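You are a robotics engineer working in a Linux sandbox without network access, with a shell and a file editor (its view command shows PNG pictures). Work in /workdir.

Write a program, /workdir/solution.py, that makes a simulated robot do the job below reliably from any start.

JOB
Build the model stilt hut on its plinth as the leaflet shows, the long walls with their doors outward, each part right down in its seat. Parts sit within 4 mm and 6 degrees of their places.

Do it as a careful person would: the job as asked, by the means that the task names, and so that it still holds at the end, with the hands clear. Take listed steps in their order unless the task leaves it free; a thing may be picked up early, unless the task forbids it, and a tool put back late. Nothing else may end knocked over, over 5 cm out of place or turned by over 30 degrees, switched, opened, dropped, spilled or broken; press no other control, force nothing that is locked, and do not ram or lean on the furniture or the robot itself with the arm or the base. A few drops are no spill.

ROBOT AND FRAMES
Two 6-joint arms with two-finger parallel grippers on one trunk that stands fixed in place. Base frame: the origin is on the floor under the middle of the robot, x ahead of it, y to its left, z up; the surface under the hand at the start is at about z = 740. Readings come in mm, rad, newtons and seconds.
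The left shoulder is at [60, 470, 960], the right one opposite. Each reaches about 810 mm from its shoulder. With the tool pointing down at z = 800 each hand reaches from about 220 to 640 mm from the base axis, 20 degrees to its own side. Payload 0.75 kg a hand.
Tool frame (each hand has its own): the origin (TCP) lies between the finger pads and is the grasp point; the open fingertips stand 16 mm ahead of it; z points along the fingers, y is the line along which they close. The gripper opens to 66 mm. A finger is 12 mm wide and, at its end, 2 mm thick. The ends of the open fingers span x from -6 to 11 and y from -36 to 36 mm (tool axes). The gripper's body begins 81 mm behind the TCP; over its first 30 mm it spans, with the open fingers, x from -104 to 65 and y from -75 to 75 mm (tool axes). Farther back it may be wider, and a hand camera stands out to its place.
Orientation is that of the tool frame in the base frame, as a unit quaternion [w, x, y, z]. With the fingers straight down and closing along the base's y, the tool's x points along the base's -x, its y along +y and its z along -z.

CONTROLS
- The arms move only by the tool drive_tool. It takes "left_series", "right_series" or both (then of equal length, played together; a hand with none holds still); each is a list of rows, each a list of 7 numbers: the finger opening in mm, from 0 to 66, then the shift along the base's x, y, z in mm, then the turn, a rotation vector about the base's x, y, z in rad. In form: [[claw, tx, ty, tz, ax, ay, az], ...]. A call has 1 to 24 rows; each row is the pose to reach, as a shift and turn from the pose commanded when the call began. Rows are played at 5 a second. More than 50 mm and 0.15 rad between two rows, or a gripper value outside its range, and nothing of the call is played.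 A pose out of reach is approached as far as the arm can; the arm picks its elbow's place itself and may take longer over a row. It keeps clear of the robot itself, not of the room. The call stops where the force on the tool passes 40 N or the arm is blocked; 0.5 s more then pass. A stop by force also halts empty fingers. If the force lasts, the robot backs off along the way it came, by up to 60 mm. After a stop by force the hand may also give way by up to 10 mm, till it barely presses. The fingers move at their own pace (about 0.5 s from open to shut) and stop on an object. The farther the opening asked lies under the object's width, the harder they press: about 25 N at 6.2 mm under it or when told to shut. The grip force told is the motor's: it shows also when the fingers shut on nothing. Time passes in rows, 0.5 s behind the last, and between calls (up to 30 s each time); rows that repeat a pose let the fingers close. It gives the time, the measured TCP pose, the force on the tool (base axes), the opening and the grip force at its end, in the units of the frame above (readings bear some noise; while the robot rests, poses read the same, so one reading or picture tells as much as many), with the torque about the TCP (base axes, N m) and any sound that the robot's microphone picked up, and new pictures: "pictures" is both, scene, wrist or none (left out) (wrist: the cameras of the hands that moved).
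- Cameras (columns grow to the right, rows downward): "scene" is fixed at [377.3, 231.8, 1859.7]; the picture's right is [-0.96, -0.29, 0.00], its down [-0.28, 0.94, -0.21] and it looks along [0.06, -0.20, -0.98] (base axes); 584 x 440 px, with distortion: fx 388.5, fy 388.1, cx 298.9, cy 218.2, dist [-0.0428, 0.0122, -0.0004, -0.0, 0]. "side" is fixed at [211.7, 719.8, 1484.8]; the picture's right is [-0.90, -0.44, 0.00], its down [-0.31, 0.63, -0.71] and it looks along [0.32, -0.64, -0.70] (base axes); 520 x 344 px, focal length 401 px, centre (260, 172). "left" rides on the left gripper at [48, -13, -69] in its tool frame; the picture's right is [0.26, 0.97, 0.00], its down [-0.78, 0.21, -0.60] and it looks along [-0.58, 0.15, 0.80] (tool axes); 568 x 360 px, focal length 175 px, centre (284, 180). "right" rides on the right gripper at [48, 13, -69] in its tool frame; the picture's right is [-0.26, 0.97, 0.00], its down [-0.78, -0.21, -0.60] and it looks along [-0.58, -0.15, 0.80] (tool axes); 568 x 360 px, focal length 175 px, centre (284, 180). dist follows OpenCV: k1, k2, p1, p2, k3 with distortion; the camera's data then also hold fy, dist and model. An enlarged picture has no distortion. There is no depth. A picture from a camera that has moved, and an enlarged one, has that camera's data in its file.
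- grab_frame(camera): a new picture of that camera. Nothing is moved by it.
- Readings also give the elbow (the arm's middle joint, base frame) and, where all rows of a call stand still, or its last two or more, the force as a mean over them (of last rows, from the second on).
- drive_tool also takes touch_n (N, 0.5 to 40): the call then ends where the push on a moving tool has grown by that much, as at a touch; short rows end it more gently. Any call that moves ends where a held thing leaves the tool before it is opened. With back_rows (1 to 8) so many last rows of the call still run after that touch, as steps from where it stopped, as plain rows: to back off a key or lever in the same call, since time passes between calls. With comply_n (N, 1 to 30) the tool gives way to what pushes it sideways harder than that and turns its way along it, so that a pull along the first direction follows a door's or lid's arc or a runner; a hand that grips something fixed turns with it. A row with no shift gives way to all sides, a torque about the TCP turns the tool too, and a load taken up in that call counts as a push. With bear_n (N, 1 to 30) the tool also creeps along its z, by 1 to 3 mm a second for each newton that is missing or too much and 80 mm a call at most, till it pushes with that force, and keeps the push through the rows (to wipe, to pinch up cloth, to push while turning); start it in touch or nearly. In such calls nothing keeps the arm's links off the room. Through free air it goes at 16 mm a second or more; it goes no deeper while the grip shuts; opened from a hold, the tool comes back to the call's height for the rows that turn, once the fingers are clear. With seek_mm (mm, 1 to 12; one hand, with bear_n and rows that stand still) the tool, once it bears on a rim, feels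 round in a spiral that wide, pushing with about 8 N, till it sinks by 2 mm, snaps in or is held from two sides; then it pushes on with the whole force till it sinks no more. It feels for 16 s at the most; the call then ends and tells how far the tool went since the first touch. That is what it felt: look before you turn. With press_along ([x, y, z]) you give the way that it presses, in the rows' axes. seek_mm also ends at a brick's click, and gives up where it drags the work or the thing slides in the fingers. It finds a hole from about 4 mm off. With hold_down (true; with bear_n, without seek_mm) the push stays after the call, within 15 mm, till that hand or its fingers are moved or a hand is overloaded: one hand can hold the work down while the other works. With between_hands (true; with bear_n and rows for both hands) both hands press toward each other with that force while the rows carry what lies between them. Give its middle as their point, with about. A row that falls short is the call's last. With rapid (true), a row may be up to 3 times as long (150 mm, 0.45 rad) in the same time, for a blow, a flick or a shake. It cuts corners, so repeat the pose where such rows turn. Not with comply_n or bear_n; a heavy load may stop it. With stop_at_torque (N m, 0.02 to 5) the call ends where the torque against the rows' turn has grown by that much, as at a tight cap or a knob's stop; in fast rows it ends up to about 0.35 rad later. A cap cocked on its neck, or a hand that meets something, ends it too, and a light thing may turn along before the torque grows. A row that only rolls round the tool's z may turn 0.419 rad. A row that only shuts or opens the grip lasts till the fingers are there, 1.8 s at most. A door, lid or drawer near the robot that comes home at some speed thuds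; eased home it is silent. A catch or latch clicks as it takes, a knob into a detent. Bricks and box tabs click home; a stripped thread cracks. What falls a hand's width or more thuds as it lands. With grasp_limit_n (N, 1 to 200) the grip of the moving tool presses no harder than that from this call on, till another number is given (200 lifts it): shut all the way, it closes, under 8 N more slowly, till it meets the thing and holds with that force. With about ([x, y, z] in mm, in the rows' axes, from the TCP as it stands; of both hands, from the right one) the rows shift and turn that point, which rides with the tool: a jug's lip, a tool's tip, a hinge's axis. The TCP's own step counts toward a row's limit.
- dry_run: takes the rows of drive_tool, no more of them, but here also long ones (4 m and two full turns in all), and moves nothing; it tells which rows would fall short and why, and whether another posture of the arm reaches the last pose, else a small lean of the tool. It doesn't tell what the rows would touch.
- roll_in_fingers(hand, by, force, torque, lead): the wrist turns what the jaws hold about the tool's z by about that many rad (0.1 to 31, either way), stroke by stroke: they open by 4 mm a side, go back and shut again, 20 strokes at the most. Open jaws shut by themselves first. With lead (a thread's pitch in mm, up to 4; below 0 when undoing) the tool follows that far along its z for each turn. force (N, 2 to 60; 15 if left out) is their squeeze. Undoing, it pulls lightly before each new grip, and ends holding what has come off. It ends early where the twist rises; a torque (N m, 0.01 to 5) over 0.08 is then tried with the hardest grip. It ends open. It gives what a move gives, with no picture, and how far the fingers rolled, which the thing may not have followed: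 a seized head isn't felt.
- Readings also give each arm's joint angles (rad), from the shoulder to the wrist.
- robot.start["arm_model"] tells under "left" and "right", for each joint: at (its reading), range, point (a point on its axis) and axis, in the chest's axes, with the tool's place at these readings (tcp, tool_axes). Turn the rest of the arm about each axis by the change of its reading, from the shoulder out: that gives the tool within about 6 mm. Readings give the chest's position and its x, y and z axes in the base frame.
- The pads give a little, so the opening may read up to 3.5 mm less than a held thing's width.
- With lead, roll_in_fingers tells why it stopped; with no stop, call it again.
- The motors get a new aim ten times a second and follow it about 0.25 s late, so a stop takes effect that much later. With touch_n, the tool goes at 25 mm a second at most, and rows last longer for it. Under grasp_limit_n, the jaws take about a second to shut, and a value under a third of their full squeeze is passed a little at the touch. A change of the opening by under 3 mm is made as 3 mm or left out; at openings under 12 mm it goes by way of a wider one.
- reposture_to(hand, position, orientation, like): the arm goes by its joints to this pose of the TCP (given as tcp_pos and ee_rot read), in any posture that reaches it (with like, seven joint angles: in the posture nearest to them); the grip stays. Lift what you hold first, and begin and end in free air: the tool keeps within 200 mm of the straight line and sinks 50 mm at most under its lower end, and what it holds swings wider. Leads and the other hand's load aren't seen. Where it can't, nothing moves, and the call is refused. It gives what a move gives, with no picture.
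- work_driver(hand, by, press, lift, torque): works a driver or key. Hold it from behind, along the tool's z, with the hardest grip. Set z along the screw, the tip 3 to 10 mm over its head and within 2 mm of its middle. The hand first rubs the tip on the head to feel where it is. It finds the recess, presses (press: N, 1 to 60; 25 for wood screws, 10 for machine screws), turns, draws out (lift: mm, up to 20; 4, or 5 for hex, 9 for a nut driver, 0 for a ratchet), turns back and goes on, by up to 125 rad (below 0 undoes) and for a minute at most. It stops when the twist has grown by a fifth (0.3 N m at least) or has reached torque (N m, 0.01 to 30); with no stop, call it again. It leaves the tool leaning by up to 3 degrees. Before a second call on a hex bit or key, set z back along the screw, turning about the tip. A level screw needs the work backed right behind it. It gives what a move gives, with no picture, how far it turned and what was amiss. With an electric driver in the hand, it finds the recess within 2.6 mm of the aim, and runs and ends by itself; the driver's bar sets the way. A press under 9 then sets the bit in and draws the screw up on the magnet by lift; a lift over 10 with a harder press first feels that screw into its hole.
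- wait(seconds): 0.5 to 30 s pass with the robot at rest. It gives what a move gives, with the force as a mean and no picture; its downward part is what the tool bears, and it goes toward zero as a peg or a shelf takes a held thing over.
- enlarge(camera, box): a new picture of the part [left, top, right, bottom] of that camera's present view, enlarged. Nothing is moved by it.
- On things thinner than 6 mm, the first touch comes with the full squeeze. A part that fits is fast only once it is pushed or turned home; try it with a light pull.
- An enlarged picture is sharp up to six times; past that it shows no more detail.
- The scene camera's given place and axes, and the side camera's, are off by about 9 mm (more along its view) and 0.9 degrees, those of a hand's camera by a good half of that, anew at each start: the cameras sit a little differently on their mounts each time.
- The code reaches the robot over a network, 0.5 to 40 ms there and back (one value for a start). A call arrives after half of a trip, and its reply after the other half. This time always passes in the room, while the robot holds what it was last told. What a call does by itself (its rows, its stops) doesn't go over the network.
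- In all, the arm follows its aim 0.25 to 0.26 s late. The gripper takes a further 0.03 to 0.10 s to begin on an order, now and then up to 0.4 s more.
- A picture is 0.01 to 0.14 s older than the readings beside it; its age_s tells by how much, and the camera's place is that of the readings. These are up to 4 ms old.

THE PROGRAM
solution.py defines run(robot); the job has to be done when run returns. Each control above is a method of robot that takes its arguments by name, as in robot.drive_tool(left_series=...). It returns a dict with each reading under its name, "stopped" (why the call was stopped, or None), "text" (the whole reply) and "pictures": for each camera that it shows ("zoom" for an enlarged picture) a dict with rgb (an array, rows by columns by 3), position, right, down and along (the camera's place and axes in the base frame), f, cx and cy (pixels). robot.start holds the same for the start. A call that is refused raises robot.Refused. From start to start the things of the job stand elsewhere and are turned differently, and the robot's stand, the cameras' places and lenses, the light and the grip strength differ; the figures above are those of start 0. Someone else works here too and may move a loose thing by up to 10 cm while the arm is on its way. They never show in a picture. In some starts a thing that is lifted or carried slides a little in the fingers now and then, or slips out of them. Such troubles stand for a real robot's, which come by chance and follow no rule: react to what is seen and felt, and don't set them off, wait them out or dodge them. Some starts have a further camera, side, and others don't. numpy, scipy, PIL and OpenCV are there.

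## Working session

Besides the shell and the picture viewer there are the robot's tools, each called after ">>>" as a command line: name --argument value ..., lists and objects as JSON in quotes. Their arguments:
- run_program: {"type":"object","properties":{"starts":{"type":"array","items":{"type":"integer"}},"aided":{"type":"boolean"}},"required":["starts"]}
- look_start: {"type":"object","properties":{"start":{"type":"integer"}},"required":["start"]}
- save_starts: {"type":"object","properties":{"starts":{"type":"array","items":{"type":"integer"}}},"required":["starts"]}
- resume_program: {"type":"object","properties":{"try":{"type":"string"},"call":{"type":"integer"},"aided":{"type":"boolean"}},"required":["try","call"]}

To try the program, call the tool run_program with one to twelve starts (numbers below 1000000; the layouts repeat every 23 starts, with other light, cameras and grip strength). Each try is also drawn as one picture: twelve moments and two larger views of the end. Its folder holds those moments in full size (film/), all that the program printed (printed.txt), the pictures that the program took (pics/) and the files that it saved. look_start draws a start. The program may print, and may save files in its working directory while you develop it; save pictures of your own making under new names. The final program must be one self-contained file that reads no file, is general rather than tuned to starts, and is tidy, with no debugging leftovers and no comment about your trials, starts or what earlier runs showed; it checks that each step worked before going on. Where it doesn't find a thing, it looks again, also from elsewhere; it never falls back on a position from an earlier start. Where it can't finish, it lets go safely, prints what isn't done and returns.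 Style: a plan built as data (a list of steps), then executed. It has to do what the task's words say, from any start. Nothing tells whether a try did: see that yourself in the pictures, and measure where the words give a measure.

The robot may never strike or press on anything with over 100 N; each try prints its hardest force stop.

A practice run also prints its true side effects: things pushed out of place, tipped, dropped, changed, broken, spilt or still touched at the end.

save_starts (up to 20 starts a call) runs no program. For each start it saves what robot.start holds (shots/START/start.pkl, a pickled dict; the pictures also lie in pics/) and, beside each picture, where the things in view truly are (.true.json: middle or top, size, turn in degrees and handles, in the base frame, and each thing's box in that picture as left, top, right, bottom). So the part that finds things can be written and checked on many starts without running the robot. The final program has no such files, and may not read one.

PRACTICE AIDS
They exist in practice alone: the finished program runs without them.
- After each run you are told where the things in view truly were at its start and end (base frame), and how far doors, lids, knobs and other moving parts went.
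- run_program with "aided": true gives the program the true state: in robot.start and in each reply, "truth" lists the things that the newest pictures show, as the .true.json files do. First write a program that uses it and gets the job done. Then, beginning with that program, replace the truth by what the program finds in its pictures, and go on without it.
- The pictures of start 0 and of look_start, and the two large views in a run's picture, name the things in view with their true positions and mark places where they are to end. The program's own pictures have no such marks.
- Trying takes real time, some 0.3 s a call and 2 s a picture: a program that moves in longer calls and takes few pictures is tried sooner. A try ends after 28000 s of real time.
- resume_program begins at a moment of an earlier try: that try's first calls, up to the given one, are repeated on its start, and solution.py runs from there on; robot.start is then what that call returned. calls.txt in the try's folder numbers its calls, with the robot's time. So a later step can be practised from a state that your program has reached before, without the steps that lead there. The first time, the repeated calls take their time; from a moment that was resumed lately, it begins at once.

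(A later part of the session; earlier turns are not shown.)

```bash
cd /workdir; cat dev/m8_plan.py dev/m9_hand.py
```

```text
from m7_site import *
# ---------------------------------------------------------------- room for the hand

FINGER_RINGS = [(16, -2.6, 7.3, 0.2, 1.75), (-24, -16.1, 16.5, 0.2, 19.5), (-52, -27, 27, 0.2, 29), (-78, -25, 25, 0.2, 39)]
REACH = 597.0
PLATFORM = Body("platform", Shape([box(-300, 195, -620, 620, 700, 838, "black", drawn=False)]), np.eye(4))


def skin(x0, x1, y0, y1, z0, z1, pitch):
    """Points all over a box."""
    lines = [np.linspace(a, b, math.ceil(abs(b - a) / pitch) + 1) for a, b in ((x0, x1), (y0, y1), (z0, z1))]
    points = np.stack(np.meshgrid(*lines), -1).reshape(-1, 3)
    on_face = ((points == (x0, y0, z0)) | (points == (x1, y1, z1)))[:, :2 + (z0 != z1)]
    return points[on_face.any(1)]


def finger_points():
    rings, heights = np.array(FINGER_RINGS[::-1]), (16, 13, 9, 5, 0, -5, -11, -17, -24, -31, -38, -45, -52, -60, -69, -78)
    one = np.vstack([skin(*(np.interp(z, rings[:, 0], column) for column in rings.T[1:]), z, z, 6 - z / 12) for z in heights])
    return np.vstack([one, one * (1, -1, 1)])


def palm_points(side):
    boxes = [(-32, 28, -79, 79, -108, -78), (28, 64, -13 * side - 13, -13 * side + 13, -97, -70),
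             (-112, -58, -27, 27, -139, -99), (-58, 22, -34, 34, -139, -108), (-34, 34, -38, 38, -235, -139)]
    return np.vstack([skin(*b, 16 if b[5] > -139 else 25) for b in boxes])


FINGER_POINTS, PALM_POINTS = finger_points(), {side: palm_points(side) for side in BOTH}


def placed(tools, points):
    return points @ tools[..., :3, :3].swapaxes(-1, -2) + tools[..., None, :3, 3]


def placed_fingers(tools, openings):
    apart = np.sign(FINGER_POINTS[:, 1:2]) * (np.reshape(openings, (-1, 1)) / 2 * tools[:, :3, 1])[:, None]
    return placed(tools, FINGER_POINTS) + apart


def forearms(arm, tools):
    """Points along the forearm for each tool pose."""
    wrist, lift = tools[:, :3, 3] - HAND_LENGTH * tools[:, :3, 2], arm.truth.joints(tools)[:, 1:2]
    outward, (a, _, b) = unit((wrist - arm.shoulder[:3, 3]) * (1, 1, 0)), UPPER_ARM
    elbow = arm.shoulder[:3, 3] + outward * (a * np.cos(lift) + b * np.sin(lift)) + UP * (b * np.cos(lift) - a * np.sin(lift))
    return np.linspace(wrist, elbow, 10, axis=1)


class Relief:
    """The height of all that stands on the table, on a grid of millimetres."""

    def __init__(self, bodies, low=(100, -760), size=(880, 1520)):
        self.low, self.grown = np.array(low), {0: np.full(size, TABLE_Z, np.float32)}
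        for body in bodies:
            world = body.world
            for solid in body.shape.solids:
                if not solid.paint:
                    self.raise_by(solid, world)

    def raise_by(self, solid, world):
        corners, height = apply(world, solid.corners)[:, :2] - self.low, self.grown[0]
        first, last = (np.clip(np.rint(c), 0, height.shape).astype(int) for c in (corners.min(0), corners.max(0) + 1))
        x, y = np.meshgrid(*(np.arange(a, b, dtype=np.float32) + c for a, b, c in zip(first, last, self.low)), indexing="ij")
        top, bottom = np.full(x.shape, np.inf), np.full(x.shape, -np.inf)
        for normal, offset in zip(solid.normals @ world[:3, :3].T, solid.offsets):
            level = (offset + normal @ world[:3, 3] - normal[0] * x - normal[1] * y) / math.copysign(max(abs(normal[2]), 1e-6), normal[2])
            top, bottom = (np.minimum(top, level), bottom) if math.copysign(1, normal[2]) > 0 else (top, np.maximum(bottom, level))
        cells = height[first[0]:last[0], first[1]:last[1]]
        cells[top >= bottom] = np.maximum(cells, top)[top >= bottom]

    def heights(self, points, margin):
        """The greatest height within a margin round each point."""
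        pitch = 1 if margin < 9 else 4
        if margin not in self.grown:
            cells = cv2.dilate(self.grown[0], np.ones((pitch, pitch)))[pitch // 2::pitch, pitch // 2::pitch]
            self.grown[margin] = cv2.dilate(cells, cv2.getStructuringElement(cv2.MORPH_ELLIPSE, (2 * (margin // pitch) + 1,) * 2))
        height = self.grown[margin]
        x, y = (np.clip(((points[..., i] - self.low[i] + 0.5) / pitch).astype(np.int32), 0, height.shape[i] - 1) for i in (0, 1))
        return height[x, y]

    def lift(self, points, margin, over):
        """By how much each cloud of points has to rise to keep a margin sideways and another one upward."""
        return (self.heights(points, margin) + over - points[..., 2]).max(-1)

    def hand_lift(self, arm, tools, openings, margin):
        return np.max([self.lift(placed_fingers(tools, openings), margin, 1.0), self.lift(forearms(arm, tools), 44, 45),
                       self.lift(placed(tools, PALM_POINTS[arm.side]), 8 if margin < 4 else 12, 2 + margin)], axis=0)


# ---------------------------------------------------------------- grasps

TILTS = np.array([0, 12, 23, 32, 40, 46, 51, 57]) * DEG
PAD = np.array([(2.35 + x - 0.06 * (16 - z), 0, z) for z in np.arange(-5, 16, 2.0) for x in np.arange(-11, 12, 2.0)
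                if abs(x) < 5 + 0.28 * (16 - z)])
TIP = np.array([2.35, 0, 16])


def grip(axis, x, y, z, yaw=0.0):
    """A box of a part whose two faces across this axis take the finger pads."""
    low, high = np.array([(-r, r) if np.isscalar(r) else r for r in (x, y, z)], float).T
    return upright(0, 0, 0, yaw) @ pose((low + high) / 2), (high - low) / 2, axis


GRIPS = dict(
    stilt=[grip(1, 3.5, 6.95, (22, 66), i * 15 * DEG) for i in range(12)],
    flag=[grip(1, 3.5, 6.9, (22, 60), i * 15 * DEG) for i in range(12)],
    beam=[grip(0, 8.95, 45, (0, BEAM_TOP)), grip(2, 8.95, 22, (0, BEAM_TOP))],
    deck=[grip(1, 60, 28.15, (0, DECK_TOP))],
    wall=[grip(1, 29, 7.05, (0, WALL_TOP)), grip(2, 22, 7.05, (0, WALL_TOP))],
    end=[grip(axis, 6.95, 20.65, (0, 49)) for axis in range(3)],
    railing=[grip(0, 5.85, 45, (24.1, 31.8)), grip(2, 5.85, 45, (0, 31.8))],
    roof=[grip(1, 27.6, 6.8, (33.9, 44.4)), grip(0, 27.85, 14, (0, 29)), grip(2, 27.6, 6.8, (0, 44.4))],
    boat=[grip(1, 20, 13, (0, 14.1)), grip(0, 13.8, 7.8, (14.1, 23.2)), grip(2, 13.8, 7.8, (0, 23.2))],
    stairs=[grip(0, 15, (-13, 30.2), (0, 29.6)), grip(0, 15, (4.5, 30.2), (20, 49.3))])


def poses_of(positions, rotation):
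    poses = np.tile(pose((0, 0, 0), rotation), (len(positions), 1, 1))
    poses[:, :3, 3] = positions
    return poses


def clear_of_itself(kind, place, tools, widths):
    """Whether the fingers, just off its faces, can come down on a part and leave it upward."""
    middle = apply(place, SHAPES[kind].middle)
    relief = Relief([Body(kind, SHAPES[kind], place)], np.rint(middle[:2] - 120), (240, 240))
    return (relief.lift(placed_fingers(tools, widths + 2.4), 0, 0.5) < 0) & (relief.lift(placed(tools, PALM_POINTS[1]), 8, 4) < 0)


class Grasps:
    """The ways to take a part that rests in some pose: tool poses in the part's frame, with widths and costs."""

    def __init__(self, kind, rest):
        found = [g for centre, half, axis in GRIPS[kind] if abs((rest @ centre)[2, axis]) < 0.2
                 for g in self.on_faces(kind, rest, rest @ centre, half, axis)]
        tools, widths, costs = (np.concatenate(column) for column in zip(*found)) if found else (np.zeros((0, 4, 4)), *np.zeros((2, 0)))
        keep = clear_of_itself(kind, rest, tools, widths)
        self.tools, self.widths, self.costs = inverse(rest) @ tools[keep], widths[keep], costs[keep]

    @staticmethod
    def on_faces(kind, rest, centre, half, axis):
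        level = unit(np.cross(centre[:3, axis], UP))
        length, height = abs(level @ centre[:3, :3]) @ half, abs(centre[2, :3]) @ half
        bites = sorted({min(bite, 2 * height - 1.2) for bite in (9, 15, 24, 38)})
        steps = np.linspace(-1, 1, 2 * int(length // 11) + 1) * (length - 7) * (length >= 11)
        for tilt, way in itertools.product(np.union1d(-TILTS, TILTS), BOTH):
            closing = way * centre[:3, axis]
            ahead = math.sin(tilt) * level + math.cos(tilt) * np.cross(centre[:3, axis], level)
            rotation = np.array([np.cross(closing, ahead), closing, ahead]).T
            lowest = (rotation @ TIP)[2] - 5 * abs(rotation[2, 0])
            spots = np.array([centre[:3, 3] + (step - rotation @ (2, 0, 8) @ level) * level + (height - bite - lowest) * UP
                              for step in steps for bite in bites])
            tools = poses_of(spots, rotation)
            pads = placed(tools, PAD)
            on = (abs(placed(inverse(centre), pads)) <= half + 1e-6).all(-1)
            area = 4.0 * on.sum(1)
            touch = (pads * on[..., None]).sum(1) / (on.sum(1)[:, None] + 1e-9)
            lever = np.linalg.norm(touch - apply(rest, SHAPES[kind].core), axis=1)
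            cost = 70 / (area + 1) + (lever / 40) ** 2
            yield tools[area > 30], np.full(len(tools), 2 * half[axis])[area > 30], cost[area > 30]

    def varied(self, extra):
        """With extra costs added, the cheapest grasp of each orientation."""
        costs, other = self.costs + extra, copy.copy(self)
        order = np.argsort(costs)[:np.isfinite(costs).sum()]
        rows = order[np.sort(np.unique(np.round(self.tools[order, :3, :3] + 0.00123, 2), axis=0, return_index=True)[1])[:60]]
        other.tools, other.widths, other.costs = self.tools[rows], self.widths[rows], costs[rows]
        return other


def strain(arm, tools):
    """The cost of tool poses to an arm: infinite out of reach, high near the ends of the joints' ranges."""
    q = arm.truth.joints(tools) + arm.truth.zero
    room = np.minimum(q - LOWEST, HIGHEST - q)
    room[..., 4] = np.minimum(room[..., 4], q[..., 4] - 0.15)
    wrist = tools[..., :2, 3] - HAND_LENGTH * tools[..., :2, 2] - arm.shoulder[:2, 3]
    cost = 1.5 * np.exp(-np.maximum(room, 0) / 0.17).sum(-1) + 0.5 * (np.arccos(np.clip(-tools[..., 2, 2], -1, 1)) / (45 * DEG)) ** 2
    return np.where((room.min(-1) > 0.07) & (np.linalg.norm(wrist, axis=-1) > 170), cost, np.inf)


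def raised(tools, heights):
    tools = tools.copy()
    tools[..., 2, 3] += heights
    return tools


def lifted(arm, tool, height):
    """A tool pose raised, and drawn toward the shoulder as far as it takes to keep it in reach."""
    tool = raised(tool, height)
    wrist = tool[:3, 3] - HAND_LENGTH * tool[:3, 2] - arm.truth.shoulder[:3, 3]
    excess = norm(wrist[:2]) - math.sqrt(REACH ** 2 - wrist[2] ** 2)
    return shifted(tool, -max(excess, 0) * unit(wrist * (1, 1, 0)))


def rate_tools(arm, relief, tools, openings, rise, spare=0.0):
    """Costs of tool poses that the hand has to leave straight upward, and how far above each it may have to stay."""
    keys = np.round(np.c_[tools.reshape(-1, 16), openings] + 0.00123, 2)
    first, back = np.unique(keys, axis=0, return_index=True, return_inverse=True)[1:]
    tools, openings, back = tools[first], openings[first], back.ravel()
    cost, lift = np.maximum(strain(arm, tools), strain(arm, raised(tools, rise))), np.zeros(len(tools))
    rows = np.flatnonzero(np.isfinite(cost))
    extra = np.full(len(tools), np.inf)
    for margin, penalty in ((2, 1.2), (4, 0.4), (7, 0.0)):
        needed = np.maximum(relief.hand_lift(arm, tools[rows], openings[rows], margin), 0)
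        rows, needed = rows[needed <= spare], needed[needed <= spare]
        price = penalty + 0.5 * (needed > 0) + 1.5 * needed / max(spare, 1)
        better = price < extra[rows]
        extra[rows[better]], lift[rows[better]] = price[better], needed[better]
    return (cost + extra)[back], lift[back]
from m8_plan import *
# ---------------------------------------------------------------- what one hand can do


PAD_MIDDLE = np.array([1.5, 0, 7])


class Trouble(Exception):
    """Things aren't as they should be; the step has to begin again."""


def eased(first, last, rows):
    """So many steps between two sets of joint angles, shorter ones at both ends."""
    steps = np.minimum(np.minimum(np.arange(1, rows + 3), np.arange(rows + 2, 0, -1)), 3)
    return list(first + np.outer(np.cumsum(steps) / steps.sum(), last - first))


class Hand(Arm):
    def __init__(self, site, name):
        super().__init__(site.robot, name)
        self.site, self.held = site, None
        self.parking = self.aimed((80, 250, 1080), -85, 0, 0)

    def aimed(self, position, heading, tilt, roll):
        """A tool pose given for the left hand, in degrees, mirrored for the right one."""
        s = self.side
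        return pose(np.multiply(position, (1, s, 1)), rot_z(s * heading * DEG) @ rot_y(math.pi - tilt * DEG) @ rot_z(s * roll * DEG))

    def relief(self, *without):
        return Relief([thing for thing in self.site.things if thing is not self.held and thing not in without] + [PLATFORM])

    def intrusion(self, relief, tools, margin):
        """By how much the hand and what it holds would have to rise to be clear at each pose."""
        need = relief.hand_lift(self, tools, np.full(len(tools), max(self.width, self.opening)), margin)
        if self.held:
            need = np.maximum(need, relief.lift(placed(tools @ self.held.local, self.held.shape.start), margin, 1.0))
        return need

    # ---- moving

    def crossing(self, first, last):
        tools = [self.kinematics.forward(q) for q in np.linspace(first, last, 9)]
        gaps = np.array([gap_between(a, b) for a, b in zip(tools, tools[1:])])
        pace = max(np.linalg.norm(gaps[:, :3], axis=1).max() / 42, np.linalg.norm(gaps[:, 3:], axis=1).max() / 0.125)
        return eased(first, last, math.ceil(8 * pace))

    def route(self, goal):
        """Joint angles that lead up, across and down to a pose, no higher than it takes to clear everything."""
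        relief, ends = self.relief(), (self.hand.world, goal)
        for level in np.arange(min(end[2, 3] for end in ends), 1150, 12):
            rises = [np.linspace(0, h, math.ceil(h / 14) + 1) for h in (max(level - end[2, 3], 0) for end in ends)]
            up, down = (np.array([lifted(self, end, h) for h in rise]) for end, rise in zip(ends, rises))
            first, last = (np.clip(self.joints(leg), LOWEST, HIGHEST) for leg in (up, down))
            across = self.crossing(first[-1], last[-1])
            tools = np.array([self.truth.tool(q) for q in np.linspace(first[-1], last[-1], 2 * len(across))])
            drawn_in = [tool for leg in (up, down) for tool in leg if norm(tool[:2, 3] - leg[0, :2, 3]) > 2]
            if (self.intrusion(relief, tools, 12).max() < -8
                    and (not drawn_in or self.intrusion(relief, np.array(drawn_in), 2).max() < 0)):
                return [*first[1:], *first[1:][-1:], *across, *last[1:][-1:], *last[-2::-1]]
        raise Trouble("there is no free way for the hand")

    def travel(self, goal):
        path, self.bias = self.route(goal), np.eye(4)
        if self.follow(path, hold=1):
            raise Trouble("the hand was stopped on its way")

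    def move(self, goal, pace=8.0, learn=True):
        """Moves the tool along a straight line, by so many mm a row."""
        start = self.hand.world
        gap = gap_between(start, goal)
        count = math.ceil(max(norm(gap[:3]) / pace, norm(gap[3:]) / 0.05, 0.1))
        return self.follow([self.joints(blend(start, goal, (i + 1) / count)) for i in range(count)], learn)

    def care(self, points):
        """How much each shift and turn of the tool matters when these points of it have to meet their places."""
        return 1 / np.array([0.4, 0.4, 1.2, 0.7 * DEG, 0.7 * DEG, min(0.8 * DEG, 0.8 / (norm(points[0] - points[-1]) + 1))])

    def miss(self, goal, points):
        return np.linalg.norm((apply(goal, points) - apply(self.hand.world, points))[:, :2], axis=1).max()

    def hover(self, goal, points, within, tries=4):
        """Creeps down to a pose till some points of the tool lie near enough to their places sideways."""
        while tries:
            above = self.hand.world[2, 3] - goal[2, 3]
            if self.miss(goal, points) < within and -1.5 < above < 1.5:
                return
            tries -= above < 5
            if self.creep(raised(goal, 0.45 * above * (above > 5)), points.mean(0), self.care(points)):
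                raise Trouble("the hand was stopped")
            if above > 5 and self.hand.world[2, 3] - goal[2, 3] > 0.85 * above:
                tries -= 1
            note("  hover", self.miss(goal, points), self.hand.world[2, 3] - goal[2, 3])  # dev

    def lower(self, goal, points, past=0.0, push=6.5):
        """Goes down in short steps to a pose or so far past it; tells how far above it the hand has come to rest."""
        above = aim = self.hand.world[2, 3] - goal[2, 3]
        while above > 0.7 - past and above - aim < push and aim > -past - 3.5:
            aim = max(min(aim, above) - 3.0, min(-past, aim - 1.5))
            stopped = self.creep(raised(goal, aim), points.mean(0), self.care(points) * (1, 1, 2, 1, 1, 1), learn=False)
            above = self.hand.world[2, 3] - goal[2, 3]
            note("  lower", aim, apply(self.hand.world, points.mean(0)) - apply(goal, points.mean(0)), gap_between(goal, self.hand.world)[3:] / DEG, np.array(self.reply[self.name + "_contact_force"]), stopped)  # dev
            if stopped:
                break
        return above

    def relax(self):
        """Stops pushing on what the hand touches."""
        self.send([self.q + self.slack.lead(0)])

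    def set_opening(self, opening):
        self.opening = float(np.clip(opening, 0, WIDEST))
        self.send([self.kinematics.backward(inverse(self.shoulder) @ self.command)] * 2)

    def park(self):
        if norm(self.hand.world[:3, 3] - self.parking[:3, 3]) > 60:
            self.travel(self.parking)

    # ---- looking

    def look(self, point, sought, *doubts):
        """Corrects the poses of the hand and the things near a point, of the sought one within the first doubt that will do.

        Tells how well the sought one's edges agree."""
        site = self.site
        shots = [site.hand_shot(self), site.hand_shot(self, point, 2.2)]
        near = [thing for thing in site.things if thing.name != "leaflet"
                and norm(apply(thing.world, thing.shape.middle) - point) < 170 + thing.shape.radius]
        others = site.things + self.fingers + [site.table]
        free = {self.hand: spread(1.2, 0.3)}
        for thing in near:
            if thing is sought:
                continue
            if thing.parent is None:
                free[thing] = planar(thing, 1.0, 0.3) if thing.name == "plinth" else planar(thing, 2.0, 2.0)
            elif thing is not self.held:
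                thing.local, free[thing] = thing.home, spread(0.5, 0.5, 0.3, 0.6)
        known = [thing for thing in near if thing is not sought]
        if known:
            Fit([(shots[0], known)], free, others).settle((6,))
        given, best = sought.local, (-1.0,)
        for doubt in doubts:
            sought.local = given
            alone = Fit([(shot, [sought]) for shot in shots], {sought: doubt}, others, 3.0)
            support = alone.search((4.0, 2.0), 400, 200).settle((5, 3)).support(sought)[0]
            note("  alone", support, twist_between(given, sought.local) * [1, 1, 1, 57, 57, 57])  # dev
            if support > best[0] + 0.06:
                best = support, sought.local, doubt
        sought.local = given
        fit = Fit([(shot, near) for shot in shots], {**free, sought: best[2]}, others)
        sought.local = best[1]
        fit.settle((4, 3))
        show("look", fit)  # dev
        seen, sought.doubt = self.hand.local, fit.covariance(sought)
        self.truth.learn(self.q, self.camera.world, fit.covariance(self.hand) + spread(0.7, 0.15))
        self.bias = inverse(self.truth.tool(self.q)) @ seen
        self.update()
        note("  look", sought.name, np.array(fit.support(sought)), "all", np.array(fit.support(*near)), "bias", twist_between(np.eye(4), self.bias) * [1, 1, 1, 57, 57, 57], "sd", np.sqrt(np.diag(fit.covariance(sought))) * [1, 1, 1, 57, 57, 57])  # dev
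        return fit.support(sought)[0]

    def plain_view(self, tool):
        """A pose near this one in which the held part stands out well against what lies behind it."""
        part, site = self.held, self.site
        tools = np.array([lifted(self, shifted(tool, (x, y, 0)), z) for z in (0, 25) for x in (0, -24, 24) for y in (0, -24, 24)])
        fair = np.isfinite(strain(self, tools)) & (self.intrusion(self.relief(), tools, 7) < 0)
        shot = Shot(site.lenses[self.name], self.camera)
        outline = Outline(shot, [part], self.fingers)
        pixels = np.vstack([outline.pixel + step * outline.across for step in (-7, -3, 3, 7)])
        best = np.inf, tools[0]
        for option in tools[fair]:
            shot.frame = Frame(option @ self.camera.local)
            behind = Hits(shot, [thing for thing in site.things if thing is not part], pixels).material
            alike = (behind != UNKNOWN) & (abs(PALETTE[behind] - PALETTE[part.shape.solids[0].material]).max(1) < 40)
            best = min(best, (alike.mean() + 0.0005 * norm(option[:3, 3] - tool[:3, 3]), option), key=lambda item: item[0])
        return best[1]

    # ---- taking and putting

    def free_opening(self, relief, tool, width, most):
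        """The widest opening up to so much over a width at which the fingers keep clear at a pose."""
        for extra in np.arange(most, 5, -2.0):
            opening = min(width + extra, WIDEST)
            if relief.lift(placed_fingers(tool[None], [opening]), 3, 0.0)[0] < 0:
                return opening
        return min(width + 5, WIDEST)

    def pick(self, part, grasp, width):
        relief = self.relief(part)
        self.opening = self.free_opening(relief, part.world @ grasp, width, 21)
        top = apply(part.world, part.shape.corners)[:, 2].max()
        over = top - placed_fingers((part.world @ grasp)[None], [width])[0, :, 2].min()
        self.travel(lifted(self, part.world @ grasp, over + 22))
        for doubt, height in ((planar(part, 5, 6), over + 6), (planar(part, 1.5, 2), min(over, 7))):
            if self.look(apply(part.world @ grasp, PAD_MIDDLE), part, doubt if part.parent is None else spread(0.7, 0.7)) < 0.5:
                raise Trouble(f"the {part.name} isn't where it was")
            self.hover(raised(part.world @ grasp, height), PAD_MIDDLE[None], 1.5)
        goal = part.world @ grasp
        if self.lower(goal, PAD_MIDDLE[None]) > 3:
            raise Trouble(f"the fingers don't get down to the {part.name}")
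        self.set_opening(0)
        off = twist_between(goal, self.hand.world) * (1, 0, 1, 0, 1, 0)
        note("  gripped", self.width, width, off)  # dev
        if not -4.5 < self.width - width < 2:
            raise Trouble(f"the fingers don't hold the {part.name}")
        self.held, part.parent, part.local = part, self.hand, inverse(grasp @ nudge(off))
        part.doubt = self.play(0.7, 1.5, 0.3, 0.6)
        self.move(raised(self.hand.world, 20), 5.0, learn=False)

    def play(self, shift, turn, across=0.1, askew=0.2):
        """The covariance of the held part's pose if it slides and turns so much between the pads."""
        sizes = [shift, across, shift, askew * DEG, turn * DEG, askew * DEG]
        return carried(np.diag(np.square(sizes)), inverse(self.held.local) @ pose(PAD_MIDDLE))

    def holding(self, place):
        """The tool pose that puts the held part at a place."""
        return place @ inverse(self.held.local)

    def check_hold(self, *doubts):
        """Finds how the part sits in the fingers now, within its known doubt or these further ones."""
        part = self.held
        point = apply(part.world, part.shape.middle * (1, 1, 0.3))
        if self.width < 3 or self.look(point, part, *(part.doubt + doubt for doubt in doubts)) < 0.45:
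            raise Trouble(f"the {part.name} has slipped")
        note("  in hand", twist_between(part.was, part.local) * [1, 1, 1, 57, 57, 57])  # dev

    def align(self, aim, feet, depth, within):
        """Brings the held part just over the mouth of its place, which aim tells, as the pictures show it."""
        self.travel(self.plain_view(lifted(self, self.holding(raised(aim(), depth)), 16)))
        self.check_hold(self.play(0.1, 0.2), self.play(4, 10))
        self.move(lifted(self, self.holding(raised(aim(), depth)), 12), 5.0)
        self.hover(self.holding(raised(aim(), depth + 6)), apply(self.held.local, feet), 2 * within, 2)
        self.check_hold(self.play(0.05, 0.1, 0.03, 0.05))
        self.hover(self.holding(raised(aim(), depth + 2.2)), apply(self.held.local, feet), within)
        return aim()

    def release(self, width):
        part = self.held
        self.relax()
        self.set_opening(self.free_opening(self.relief(), self.hand.world, width, 17))
        part.attach(None)
        self.held = None
        top = apply(part.world, part.shape.corners)[:, 2].max()
        over = top - placed_fingers(self.hand.world[None], [width])[0, :, 2].min()
        self.move(lifted(self, self.hand.world, over + 8), 5.0, learn=False)
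```

```bash
cd /workdir; cat dev/m10_build.py dev/runner.py dev/harness.py dev/tracing.py dev/brief.sh dev/t28.py dev/t22.py; ls start0 start0/pics; ls
```

```text
from m9_hand import *
import collections
# ---------------------------------------------------------------- choosing how to carry a part

Carry = collections.namedtuple("Carry", "cost hand part grasp width place lift seat")
NO_CARRY = Carry(np.inf, *[None] * 7)
RELAY_COST = 3.0


class Planner:
    def __init__(self, site, hands):
        self.site, self.hands, self.grasps = site, hands, {}
        self.random = np.random.default_rng(0)

    def grasps_of(self, kind):
        if kind not in self.grasps:
            self.grasps[kind] = Grasps(kind, STANDING[0])
        return self.grasps[kind]

    def pick_costs(self, hand, relief, place, grasps):
        return rate_tools(hand, relief, place @ grasps.tools, np.minimum(grasps.widths + 9, WIDEST), 30)[0]

    def seat_costs(self, hand, relief, seat, grasps):
        """For each grasp: the cost of seating a part with it, the variant of the seat, and the height to let go at."""
        tools = (self.site.plinth.world @ np.array(seat.variants))[:, None] @ grasps.tools
        openings = np.tile(np.minimum(grasps.widths + 5, WIDEST), len(tools))
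        rated = rate_tools(hand, relief, tools.reshape(-1, 4, 4), openings, seat.depth + 12, seat.spare)
        costs, lifts = (a.reshape(len(tools), -1) for a in rated)
        variants = costs.argmin(0)
        return costs.min(0), variants, lifts[variants, np.arange(len(variants))]

    def free_places(self, part, rest, count=6000):
        """Poses in which a part could rest on the table, well clear of all else."""
        x, y, yaw = self.random.uniform((-280, -420, -math.pi), (120, 420, math.pi), (count, 3)).T
        middle = apply(rest, part.shape.core) * (1, 1, 0) + (0, 0, TABLE_Z)
        places = np.array([upright(*spot) for spot in zip(x, y, 0 * x, yaw)]) @ shifted(rest, -middle)
        outline = placed(places, part.shape.start[::3])
        places, outline = self.site.table.world @ places, outline[..., 0].min(1)
        relief = Relief([thing for thing in self.site.things if thing is not part])
        clear = relief.heights(placed(places, part.shape.start), 12).max(1) < TABLE_Z + 1
        return places[clear & (outline > SHAPES["table"].low[0] + 12)][:1200]

    def best_at(self, places, options, rough):
        """For each place, the cheapest of some (hand, relief, grasps) options there: its cost, option and grasp."""
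        best = np.full((3, len(places)), np.inf)
        for i, (hand, relief, grasps) in enumerate(options):
            tools = places[:, None] @ grasps.tools
            costs = strain(hand, tools) + grasps.costs
            if not rough:
                rows = np.nonzero(np.isfinite(costs) & (costs <= np.sort(costs, axis=1)[:, :6][:, -1:]))
                costs[:] = np.inf
                costs[rows] = grasps.costs[rows[1]] + rate_tools(hand, relief, tools[rows], np.minimum(grasps.widths[rows[1]] + 9, WIDEST), 30)[0]
            better = costs.min(1) < best[0]
            best[:, better] = np.array([costs.min(1), np.full(len(places), i), costs.argmin(1)])[:, better]
        return best

    def relay(self, part, takes, gives):
        """The best carry that puts a part down where a hand can take it again for its seat."""
        places = self.free_places(part, STANDING[0])
        rough = self.best_at(places, takes, True)[0] + self.best_at(places, gives, True)[0]
        places = places[np.argsort(rough)[:min(150, np.isfinite(rough).sum())]]
        if not len(places):
            return NO_CARRY
        first, second = self.best_at(places, takes, False), self.best_at(places, gives, False)
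        i = np.argmin(first[0] + second[0])
        if np.isinf(first[0, i] + second[0, i]):
            return NO_CARRY
        (hand, _, grasps), g = takes[int(first[1, i])], int(first[2, i])
        return Carry(first[0, i] + second[0, i], hand, part, grasps.tools[g], grasps.widths[g], places[i], 0.0, None)

    def next_carry(self, seat, parts):
        """The best next carry toward filling a seat with one of these parts."""
        grasps, best, relays = self.grasps_of(seat.kind), NO_CARRY, []
        seated = {hand: self.seat_costs(hand, hand.relief(), seat, grasps) for hand in self.hands}
        for part in parts:
            relief = self.hands[0].relief(part)
            picks = {hand: self.pick_costs(hand, relief, part.world, grasps) for hand in self.hands}
            for hand, (costs, variants, lifts) in seated.items():
                costs = costs + picks[hand] + grasps.costs
                g = costs.argmin()
                if costs[g] < best.cost:
                    best = Carry(costs[g], hand, part, grasps.tools[g], grasps.widths[g], seat.variants[variants[g]], lifts[g], seat)
            takes = [(hand, relief, grasps.varied(picks[hand])) for hand in self.hands if np.isfinite(picks[hand]).any()]
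            gives = [(hand, relief, grasps.varied(seated[hand][0])) for hand in self.hands if np.isfinite(seated[hand][0]).any()]
            if takes and gives:
                relays.append((sum(min(g.costs.min() for _, _, g in side) for side in (takes, gives)), part, takes, gives))
        for least, part, takes, gives in sorted(relays, key=lambda item: item[0]):
            if least + RELAY_COST < best.cost:
                carry = self.relay(part, takes, gives)
                best = min(best, carry._replace(cost=carry.cost + RELAY_COST), key=lambda c: c.cost)
        return best


# ---------------------------------------------------------------- the job

TOUR = [((380, 300, 960), -30, 0, 0), ((420, 120, 950), -45, 25, 80), ((470, 200, 960), 0, 30, -100),
        ((400, 60, 950), -80, 30, 0), ((450, 250, 950), -20, 20, 160)]


class Builder:
    def __init__(self, robot):
        self.site = Site(robot)
        self.hands = [Hand(self.site, name) for name in ("left", "right")]
        self.planner, self.stages = Planner(self.site, self.hands), leaflet_stages()

    def survey(self):
        for hand in self.hands:
            hand.repost(hand.joints(hand.parking))
        self.site.first_survey()

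    def calibrate(self, hand):
        self.clear_for(hand)
        hand.travel(hand.aimed((400, 330, 1000), -20, 0, 0))
        for opening in (30, WIDEST):
            hand.set_opening(opening)
            self.site.sight_fingers(hand)
        for view in TOUR:
            hand.travel(hand.aimed(*view))
            self.site.sight_room(hand)

    def clear_for(self, hand):
        for other in self.hands:
            if other is not hand:
                other.park()

    def loose(self, kind):
        return [part for part in self.site.named(kind) if part.parent is not self.site.plinth]

    def guided(self, seat, place):
        """A seat's place, shifted and turned as the parts that guide it are seen to stand."""
        if not seat.guides:
            return self.site.plinth.world @ place
        given = np.array([(x, y, place[2, 3] + seat.depth) for _, (x, y) in seat.guides])
        seen = np.array([apply(guide.part.local @ inverse(guide.part.home), point) for (guide, _), point in zip(seat.guides, given)])
        turn = rot_z(math.asin(np.cross(unit(given[1] - given[0]), unit(seen[1] - seen[0]))[2]))
        return self.site.plinth.world @ pose((seen.mean(0) - turn @ given.mean(0)) * (1, 1, 0), turn) @ place

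    def put_down(self, carry):
        hand, part = carry.hand, carry.part
        feet = np.zeros((1, 3))
        hand.align(lambda: carry.place, feet, 0, 2.5)
        above = hand.lower(hand.holding(carry.place), apply(part.local, feet), 1.5)
        note("  rests", above)  # dev
        hand.release(carry.width)
        part.local = carry.place
        hand.look(apply(part.world, part.shape.middle), part, planar(part, 3, 3))

    def insert(self, carry):
        hand, part, seat = carry.hand, carry.part, carry.seat
        feet = np.array([apply(inverse(carry.place), (x, y, carry.place[2, 3])) for _, (x, y) in seat.guides] or [(0, 0, 0)])
        aim = lambda: self.guided(seat, carry.place)
        for attempt in range(6):
            place = hand.align(aim, feet, seat.depth, 0.8)
            above = hand.lower(hand.holding(raised(place, carry.lift)), apply(part.local, feet), 0 if carry.lift else 1.5) + carry.lift
            note("  rests", above)  # dev
            if above < carry.lift + 2:
                break
            hand.look(apply(place, (0, 0, 10)), part, part.doubt + hand.play(1, 3))  # dev
            note("  stuck at", gap_between(aim(), part.world) * [1, 1, 1, 57, 57, 57])  # dev
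            hand.move(hand.holding(raised(place, seat.depth + 10)), 4.0, learn=False)
            part.doubt = part.doubt + hand.play(1, 3)
        else:
            raise Trouble("stuck")
        hand.release(carry.width)
        part.parent, part.local, part.home, seat.part = self.site.plinth, carry.place, carry.place, part
        support = hand.look(apply(place, part.shape.middle), part, spread(0.7, 0.7, 1, 1), spread(1, 1.5, 6, 4))
        note("  seated", support, twist_between(part.home, part.local) * [1, 1, 1, 57, 57, 57])  # dev

    def fill(self, stage):
        seat = max((seat for seat in stage if seat.part is None), key=lambda seat: (self.site.plinth.world @ seat.place)[0, 3])
        while seat.part is None:
            carry = self.planner.next_carry(seat, self.loose(seat.kind))
            if not np.isfinite(carry.cost):
                raise Trouble("no way")
            hand, part = carry.hand, carry.part
            note("==", seat.label, "" if carry.seat else "RELAY", hand.name, "cost", carry.cost, "lift", carry.lift, "tilt", lean_of(-(carry.grasp)) / DEG, "at", carry.grasp[:3, 3], "t", hand.reply["t"])  # dev
            self.clear_for(hand)
            hand.pick(part, carry.grasp, carry.width)
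            part.was = part.local  # dev
            (self.insert if carry.seat else self.put_down)(carry)


def make_plan(builder):
    plan = [("survey", builder.survey, ())] + [("calibrate", builder.calibrate, (hand,)) for hand in builder.hands]
    return plan + [(seat.kind, builder.fill, (stage,)) for stage in builder.stages for seat in stage]
import sys; sys.path.insert(0,'/workdir/dev')
from m10_build import *
import harness, traceback
def run(robot):
    robot=harness.Counting(robot)
    b=Builder(robot); plan=make_plan(b)
    for i,(name,action,args) in enumerate(plan):
        harness.save(robot,(b,robot.n),'ck%02d.pkl'%i); note('STEP',i,name,'call',robot.n)
        try: action(*args)
        except Exception: note(traceback.format_exc()); break
"dev runner with checkpoints"
import pickle, glob, os, traceback, time, json
import m3_kit, tracing
class P(pickle.Pickler):
    def persistent_id(s,o):
        if o is s.robot: return 'robot'
        for k,v in m3_kit.SHAPES.items():
            if o is v: return 'shape:'+k
class U(pickle.Unpickler):
    def persistent_load(s,i): return s.robot if i=='robot' else m3_kit.SHAPES[i[6:]]
def save(robot,obj,name):
    with open(name,'wb') as f: p=P(f); p.robot=robot; p.dump(obj)
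def load(robot,name):
    with open(name,'rb') as f: u=U(f); u.robot=robot; return u.load()
class Counting:
    "wraps the robot, counts calls"
    def __init__(s,robot,n=0): s._r=robot; s.n=n; s.start=robot.start; s.Refused=robot.Refused; s.truth=robot.start.get('truth')
    def __getattr__(s,k):
        f=getattr(s._r,k)
        def g(**a):
            s.n+=1; r=f(**a); s.truth=r.get('truth',s.truth); return r
        return g
import numpy as np, cv2, os, time
np.set_printoptions(suppress=True,precision=2,linewidth=200)
_out=None; count=[0]; T0=time.time(); quiet=[False]
def note(*a):
    global _out
    if quiet[0]: print(*a); return
    if _out is None: _out=open('log.txt','w')
    print(*[round(float(x),2) if isinstance(x,(float,np.floating)) else x for x in a],file=_out,flush=True)
def draw(o,k):
    im=cv2.resize(o.shot.rgb,None,fx=k,fy=k,interpolation=cv2.INTER_CUBIC).copy()
    for p,f,s in zip(o.pixel,getattr(o,'found',np.ones(len(o.body))),o.signed):
        c=((0,255,0) if s else (0,255,255)) if f>.5 else ((255,0,0) if s else (255,0,255)); q=(p+.5)*k-.5
        cv2.circle(im,(int(round(q[0]*8)),int(round(q[1]*8))),6,c,-1,shift=3)
    return im
def show(name,fit):
    os.makedirs('fits',exist_ok=True); count[0]+=1
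    ims=[draw(o,1) for o in fit.outlines]
    if not ims: return
    h=max(i.shape[0] for i in ims); im=np.hstack([np.pad(i,((0,h-i.shape[0]),(0,0),(0,0))) for i in ims])
    cv2.imwrite('fits/%03d_%s.jpg'%(count[0],name),im[...,::-1],[cv2.IMWRITE_JPEG_QUALITY,92]); note('  #%d %s t%d'%(count[0],name,time.time()-T0))
#!/bin/bash
# brief.sh rundir : short view of the log
grep -E "^==|^STEP|rests|seated|stuck|Error|Trouble|TROUBLE|line [0-9]+|^!" $1/log.txt | cut -c1-170 | awk '/^STEP/{printf "\n%s %s c%s",$2,$3,$NF;next} {gsub(/ +/," "); printf " |%s",$0} END{print ""}'
"offline: plan all carries on a layout"
import sys; sys.path.insert(0,'/workdir/dev')
from t22 import *
from m10_build import *
TRUE=[(528,5,0),(474,-74,0),(572,59,0),(469,-38,0),(522,50,0),(531,44,0),(541,-27,0),(492,90,0),(542,-121,0),(577,-20,0),(546,-51,0),(507,-75,0),(540,-84,0),(548,-25,0),(478,-70,0),(485,-102,0),(419,25,0),(477,76,0),(458,73,0),(546,-133,0),(484,24,0),(577,30,0),(581,-11,0)]
def world(n):
    s,shot=load(n); b=Builder(s.robot); s=b.site; tab,cam,th=pickle.load(open('v/lay%d.pkl'%n,'rb')); s.table.local=tab; s.things=[Body(k,SHAPES[k],m) for k,m in th]
    x,y,yaw=TRUE[n-23]; P=s.plinth.world; D=upright(x,y,740,yaw_of(P))@inverse(P)
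    for t in s.things+[s.table]: t.local=D@t.local
    return b
def one(n):
    b=world(n); P=b.site.plinth; out=''; t=time.time()
    for stage in b.stages:
        for seat in sorted(stage,key=lambda e:-(P.world@e.place)[0,3]):
            out+=' '+seat.kind[:2]
            for k in range(3):
                if not b.loose(seat.kind): out+='?'; break
                c=b.planner.next_carry(seat,b.loose(seat.kind))
                if not np.isfinite(c.cost): out+='!!'; b.site.things.remove(b.loose(seat.kind)[0]); break
                out+='%s%.0f'%(c.hand.name[0].upper(),c.cost)+('^' if c.lift else '')
                if c.seat: b.site.things.remove(c.part); break
                c.part.local=c.place
            b.site.things.append(Body(seat.kind,SHAPES[seat.kind],seat.place,P))
    return '%d (%d,%d,%d) t%.0f'%(n-23,*P.world[:2,3],yaw_of(P.world)/DEG,time.time()-t)+out
if __name__=='__main__':
    ns=[int(a)+23 for a in sys.argv[1:]] or range(23,46)
    with mp.Pool(2) as p:
        for r in p.imap(one,ns): print(r,flush=True)
"offline survey on all layouts"
import os; os.environ['OMP_NUM_THREADS']='1'; os.environ['OPENBLAS_NUM_THREADS']='1'
import sys; sys.path.insert(0,'/workdir/dev')
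import tracing
from m7_site import *
import m7_site
import pickle,glob,time,json,multiprocessing as mp
cv2.setNumThreads(1)
class R: pass
def load(n):
    d=pickle.load(open(glob.glob('runs/01[78]_start%d/over.pkl'%n)[0],'rb')); r=R(); r.start=d['start']; s=Site(r)
    shot=Shot(d['pic'],s.scene); s.overview=lambda:(shot,Tints(shot,norm(s.scene.world[:3,3]-s.table.world[:3,3])))
    return s,shot
def one(n):
    s,shot=load(n); log=[]; m7_site.note=lambda *a:log.append(a)
    m7_site.show=lambda name,fit:cv2.imwrite('v/sv%d.jpg'%n,tracing.draw(fit.outlines[0],1)[...,::-1])
    t=time.time(); s.first_survey(); t=time.time()-t
    miss={k:c-len(s.named(k)) for k,c in KIT.items() if c!=len(s.named(k))}
    pickle.dump((s.table.local,s.scene.local,[(b.name,b.world) for b in s.things]),open('v/lay%d.pkl'%n,'wb'))
    return '%d t%.0f miss %s low %s'%(n,t,miss,[(b.name,round(float(b.rating),2)) for b in s.things if getattr(b,'rating',2)<1.35])
if __name__=='__main__':
    ns=[int(a) for a in sys.argv[1:]] or range(23,46)
    with mp.Pool(2) as p:
        for r in p.imap(one,ns): print(r,flush=True)
start0:
pics

start0/pics:
000_left.json
000_left.png
000_right.json
000_right.png
000_scene.json
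000_scene.png
000_side.json
000_side.png
dev
mont.py
pics
runs
shots
solution.py
start0
stats.py
v
```

```bash
cd /workdir; ls runs | tail -8; ls runs/029_start16; grep -n "STEP 15" runs/029_start16/log.txt; awk '/STEP 15/,0' runs/029_start16/log.txt | cut -c1-220
```

```text
023_start7
024_start7
025_start7
026_start7
027_start7
028_start7
029_start16
029_start7
calls.txt
ck00.pkl
ck01.pkl
ck02.pkl
ck03.pkl
ck04.pkl
ck05.pkl
ck06.pkl
ck07.pkl
ck08.pkl
ck09.pkl
ck10.pkl
ck11.pkl
ck12.pkl
ck13.pkl
ck14.pkl
ck15.pkl
ck16.pkl
ck17.pkl
film
film.png
fits
log.txt
pics
printed.txt
solution.py
604:STEP 15 railing call 557
STEP 15 railing call 557
== left railing  right cost 3.88 lift 0.0 tilt 40.0 at [  0.   -44.67  39.26] t 586.9
  alone 0.89 [-0.01 -2.1   0.    0.   -0.01  0.26]
  #76 look t585
  look railing [  0.89 124.72] all [  0.83 337.48] bias [ 0.83  0.13 -0.05  0.11  0.05  0.2 ] sd [0.94 0.98 0.05 0.05 0.05 0.32]
  hover 0.58 7.97
  hover 0.36 3.89
  hover 0.93 -0.49
  alone 0.9 [ 0.11 -0.18  0.    0.   -0.01  0.03]
  #77 look t587
  look railing [  0.9  147.32] all [  0.81 354.16] bias [ 0.94  0.2  -0.22  0.2  -0.03  0.27] sd [0.81 0.83 0.05 0.05 0.05 0.29]
  hover 0.74 2.4
  hover 0.5 0.18
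  lower 3.65 [0.27 0.26 3.28] [ 0.51 -0.13  0.12] [ 0.4 -0.5  4.3] None
  lower 0.33 [ 0.07  0.02 -0.14] [ 0.53 -0.11  0.12] [-1.5 -1.5  3.8] None
  gripped 10.7 11.7 [-0.15  0.    0.55 -0.   -0.01  0.  ]
  alone 0.92 [-0.19 -2.75 -3.19 -4.38  0.11  0.2 ]
  alone 0.93 [-0.13 -4.51 -3.43 -5.99 -0.08  0.44]
  #78 look t610
  look railing [  0.91 311.84] all [   0.55 1320.16] bias [ 0.75  0.07 -0.87 -0.39  0.08 -0.04] sd [0.09 0.86 0.6  0.83 0.27 0.15]
  in hand [-0.2  -2.32 -2.91 -3.85  0.21  0.12]
  hover 0.53 -2.04
  hover 0.51 -1.51
  alone 0.89 [ 0.05 -0.46 -0.45 -0.76 -0.11  0.01]
  #79 look t617
  look railing [  0.9 294.6] all [   0.58 1336.4 ] bias [ 1.97 -0.35 -0.86 -0.42 -0.42 -0.04] sd [0.07 0.74 0.46 0.62 0.2  0.12]
  in hand [-0.16 -2.75 -3.27 -4.49  0.12  0.12]
  hover 0.63 2.01
  hover 0.44 1.49
  lower 8.04 [-0.29  0.23  9.6 ] [-1.05 -0.75 -0.61] [17.3  9.8 -2.1] None
  lower 5.04 [0.42 0.37 6.86] [-0.85 -1.03 -0.67] [16.9 10.5 -1.9] None
  lower 2.04 [0.73 0.52 4.9 ] [-0.61 -1.   -0.87] [18.4 11.4 -0.5] None
  lower -0.96 [1.35 1.01 4.3 ] [-0.25 -0.94 -1.13] [17.6  9.1 -1.2] None
  lower -2.46 [1.42 1.19 3.37] [-0.13 -1.04 -1.11] [17.2  9.  -0.4] None
  lower -3.96 [1.44 1.2  2.93] [-0.06 -1.07 -1.14] [15.7  8.3 -0.8] None
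  rests 3.14
  alone 0.9 [ 0.17 -0.44  0.04 -0.87 -0.14 -0.01]
  #80 look t630
  look railing [  0.9  306.12] all [   0.57 1265.88] bias [ 1.79 -1.19  0.76 -0.7  -0.52 -0.18] sd [0.08 0.94 0.5  0.66 0.2  0.12]
  stuck at [ 0.12  1.6   1.62 -0.85 -1.71 -1.87]
  alone 0.83 [ 0.02 -0.11  0.12  0.06 -0.04 -0.07]
  alone 0.84 [ 0.02 -0.25  0.18  0.1  -0.04 -0.07]
  #81 look t640
  look railing [  0.83 278.32] all [   0.59 1216.52] bias [ 1.2  -0.16 -0.41 -0.32 -0.32 -0.12] sd [0.09 1.   0.53 0.71 0.23 0.14]
  in hand [ 0.02 -3.27 -3.1  -5.25 -0.05  0.05]
  hover 0.91 5.01
  hover 1.72 -2.64
  hover 1.36 1.06
  alone 0.79 [ 0.12  0.    0.03 -0.11 -0.16 -0.  ]
  #82 look t644
  look railing [  0.79 284.08] all [   0.56 1275.44] bias [ 1.82 -0.53 -0.31 -0.43 -0.64 -0.15] sd [0.08 0.88 0.45 0.61 0.19 0.12]
  in hand [ 0.13 -3.3  -3.06 -5.31 -0.19  0.04]
  hover 1.86 6.17
  hover 0.81 0.35
  hover 1.55 -0.58
  hover 0.89 -0.2
  hover 0.83 -0.03
  lower 6.52 [1.7  0.64 9.35] [ 0.77 -0.56 -0.78] [19.3 11.7 -1.6] None
  lower 3.52 [2.09 0.97 9.15] [ 1.12 -0.85 -0.66] [17.   9.4 -1.6] None
  lower 0.52 [3.18 1.12 7.3 ] [ 1.66 -1.05 -1.13] [19.8 10.3  0. ] None
  lower -1.5 [4.02 0.62 5.1 ] [ 2.23 -1.04 -1.37] [17.3 10.2  1.8] None
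  lower -3.0 [ 4.2  -1.32  1.5 ] [ 0.66 -0.76 -2.28] [-1.6 -0.7 -1.1] None
  lower -4.5 [ 4.69 -0.17  1.2 ] [ 2.1  -1.24 -1.78] [13.9  7.2  2. ] None
  lower -6.0 [ 5.23 -1.7  -1.54] [ 1.03 -0.86 -2.57] [ 6.1  2.2 -0.1] None
  rests -2.21
  alone 0.28 [-1.84 -0.01  1.82 -1.47 -2.17 -1.81]
  alone 0.28 [-1.71 -1.3   5.84 -8.26 -0.26 -0.12]
  #83 look t669
  look railing [  0.28 351.88] all [   0.33 1449.12] bias [ 1.9  -0.21  0.32 -0.33 -0.5  -0.22] sd [0.31 0.51 0.78 0.66 0.55 0.27]
  seated 0.28 [-1.53  0.    1.37 -1.28 -1.83 -1.58]
STEP 16 railing call 619
== right railing  right cost 1.52 lift 0.0 tilt 0.0 at [ 0.   2.  41.3] t 642.5
  alone 0.88 [-1.76  1.38  0.01 -0.    0.03  0.55]
  #84 look t695
  look railing [  0.91 149.76] all [  0.91 361.84] bias [ 0.   -0.35 -0.08  0.12  0.05  0.01] sd [0.94 1.07 0.05 0.05 0.05 0.3 ]
  hover 0.68 7.4
  hover 2.8 1.67
  hover 1.14 1.26
  alone 0.86 [ 0.26  0.72  0.02 -0.    0.03 -0.02]
  #85 look t702
  look railing [  0.93 173.48] all [  0.91 377.12] bias [-0.15 -0.33  0.66 -0.16 -0.02 -0.01] sd [0.8  0.87 0.05 0.05 0.05 0.29]
  hover 0.06 3.24
  hover 0.59 0.99
  lower 4.5 [0.5  0.42 4.82] [-0.74  0.6  -0.07] [1.6 0.9 3. ] None
  lower 1.5 [0.18 0.27 1.14] [-0.74  0.73 -0.  ] [0.5 0.6 3.8] None
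  lower -0.0 [-0.2   0.28 -1.12] [-0.75  0.85  0.  ] [-1.6 -0.4  3.5] None
  gripped 10.9 11.7 [-0.36  0.    1.73 -0.    0.01 -0.  ]
  alone 0.86 [ 0.05 -0.46  0.49 -0.81 -0.54 -0.15]
  alone 0.87 [ 0.04 -0.48  1.08 -0.84 -0.79 -0.15]
  #86 look t722
  look railing [  0.86 305.76] all [   0.39 1147.28] bias [ 0.65  0.14 -0.    0.43  0.19 -0.41] sd [0.11 0.89 0.49 0.94 0.23 0.2 ]
  in hand [ 0.04 -0.42  0.34 -0.74 -0.46 -0.15]
  hover 1.77 0.99
  hover 0.8 -0.6
  alone 0.87 [-0.02 -0.08  0.26 -0.14 -0.07 -0.01]
  #87 look t730
  look railing [  0.88 307.72] all [   0.42 1104.2 ] bias [ 0.59  1.04  0.03  0.94  0.14 -0.66] sd [0.08 0.84 0.43 0.78 0.18 0.16]
  in hand [ 0.02 -0.45  0.56 -0.8  -0.49 -0.14]
  hover 1.58 -1.09
  hover 0.85 -2.62
  hover 0.54 -2.74
  hover 1.03 -2.72
  lower 3.83 [-0.55 -0.32  5.65] [-0.06 -0.3  -0.01] [-5.  -7.5  2.7] None
  lower 0.83 [-0.1   0.53  2.74] [ 0.01 -0.36 -0.01] [-3.9 -5.5  3.8] None
  lower -1.5 [-0.15  0.72 -0.51] [-0.05 -0.19 -0.05] [-5.  -7.1  2.2] None
  lower -3.0 [-0.41  0.21 -2.63] [-0.25 -0.09 -0.04] [-7.4 -9.3  2. ] None
  rests -2.64
  alone 0.74 [-3.33  0.05 -0.18  0.89 -1.72  2.76]
  alone 0.69 [-3.69 -0.28 -1.49  5.54 -0.52  3.48]
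  #88 look t754
  look railing [  0.75 287.44] all [   0.35 1075.96] bias [ 0.49  0.82  0.22  0.98  0.34 -0.31] sd [0.29 0.54 0.9  0.85 0.46 0.22]
  seated 0.75 [-2.31 -0.22 -0.13  0.81 -1.59  2.29]
STEP 17 roof call 657
== left roof half  right cost 1.21 lift 0.0 tilt 32.0 at [ 0.    5.94 16.17] t 681.7
  alone 0.96 [-1.15  0.3   0.01 -0.01  0.01  0.63]
  #89 look t759
  look roof [  0.97 326.8 ] all [  0.97 398.28] bias [ 0.43  0.29  0.66  0.01 -0.05  0.09] sd [1.02 1.03 0.05 0.05 0.05 0.33]
  hover 0.7 7.9
  hover 0.3 3.35
  hover 0.68 -0.01
  alone 0.95 [ 0.23 -0.09  0.03 -0.02 -0.    0.07]
  #90 look t761
  look roof [  0.97 369.68] all [  0.97 430.2 ] bias [ 0.3   0.47  0.79  0.02 -0.17  0.08] sd [0.86 0.86 0.05 0.05 0.05 0.31]
  hover 2.51 18.37
  hover 1.14 8.07
  hover 0.93 3.62
  hover 0.87 0.22
  lower 4.22 [ 0.93 -0.36  5.14] [-0.27 -0.42 -0.2 ] [-1.9 -1.   3.3] None
  lower 1.22 [-0.16 -0.28  1.63] [-0.49 -0.31 -0.23] [-0.7 -0.5  4.2] None
  lower -0.28 [-1.   -0.78 -0.87] [-0.68 -0.12 -0.16] [-3.4 -2.   4.5] None
  gripped 55.4 55.7 [ 0.52 -0.    0.62 -0.    0.02  0.  ]
Traceback (most recent call last):
  File "solution.py", line 9, in run
    try: action(*args)
         ~~~~~~^^^^^^^
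  File "/workdir/dev/m10_build.py", line 180, in fill
    (self.insert if carry.seat else self.put_down)(carry)
    ~~~~~~~~~~~~~~~~~~~~~~~~~~~~~~~~~~~~~~~~~~~~~~^^^^^^^
  File "/workdir/dev/m10_build.py", line 153, in insert
    place = hand.align(aim, feet, seat.depth, 0.8)
  File "/workdir/dev/m9_hand.py", line 227, in align
    self.travel(self.plain_view(lifted(self, self.holding(raised(aim(), depth)), 16)))
    ~~~~~~~~~~~^^^^^^^^^^^^^^^^^^^^^^^^^^^^^^^^^^^^^^^^^^^^^^^^^^^^^^^^^^^^^^^^^^^^^^^
  File "/workdir/dev/m9_hand.py", line 65, in travel
    raise Trouble("the hand was stopped on its way")
m9_hand.Trouble: the hand was stopped on its way
```

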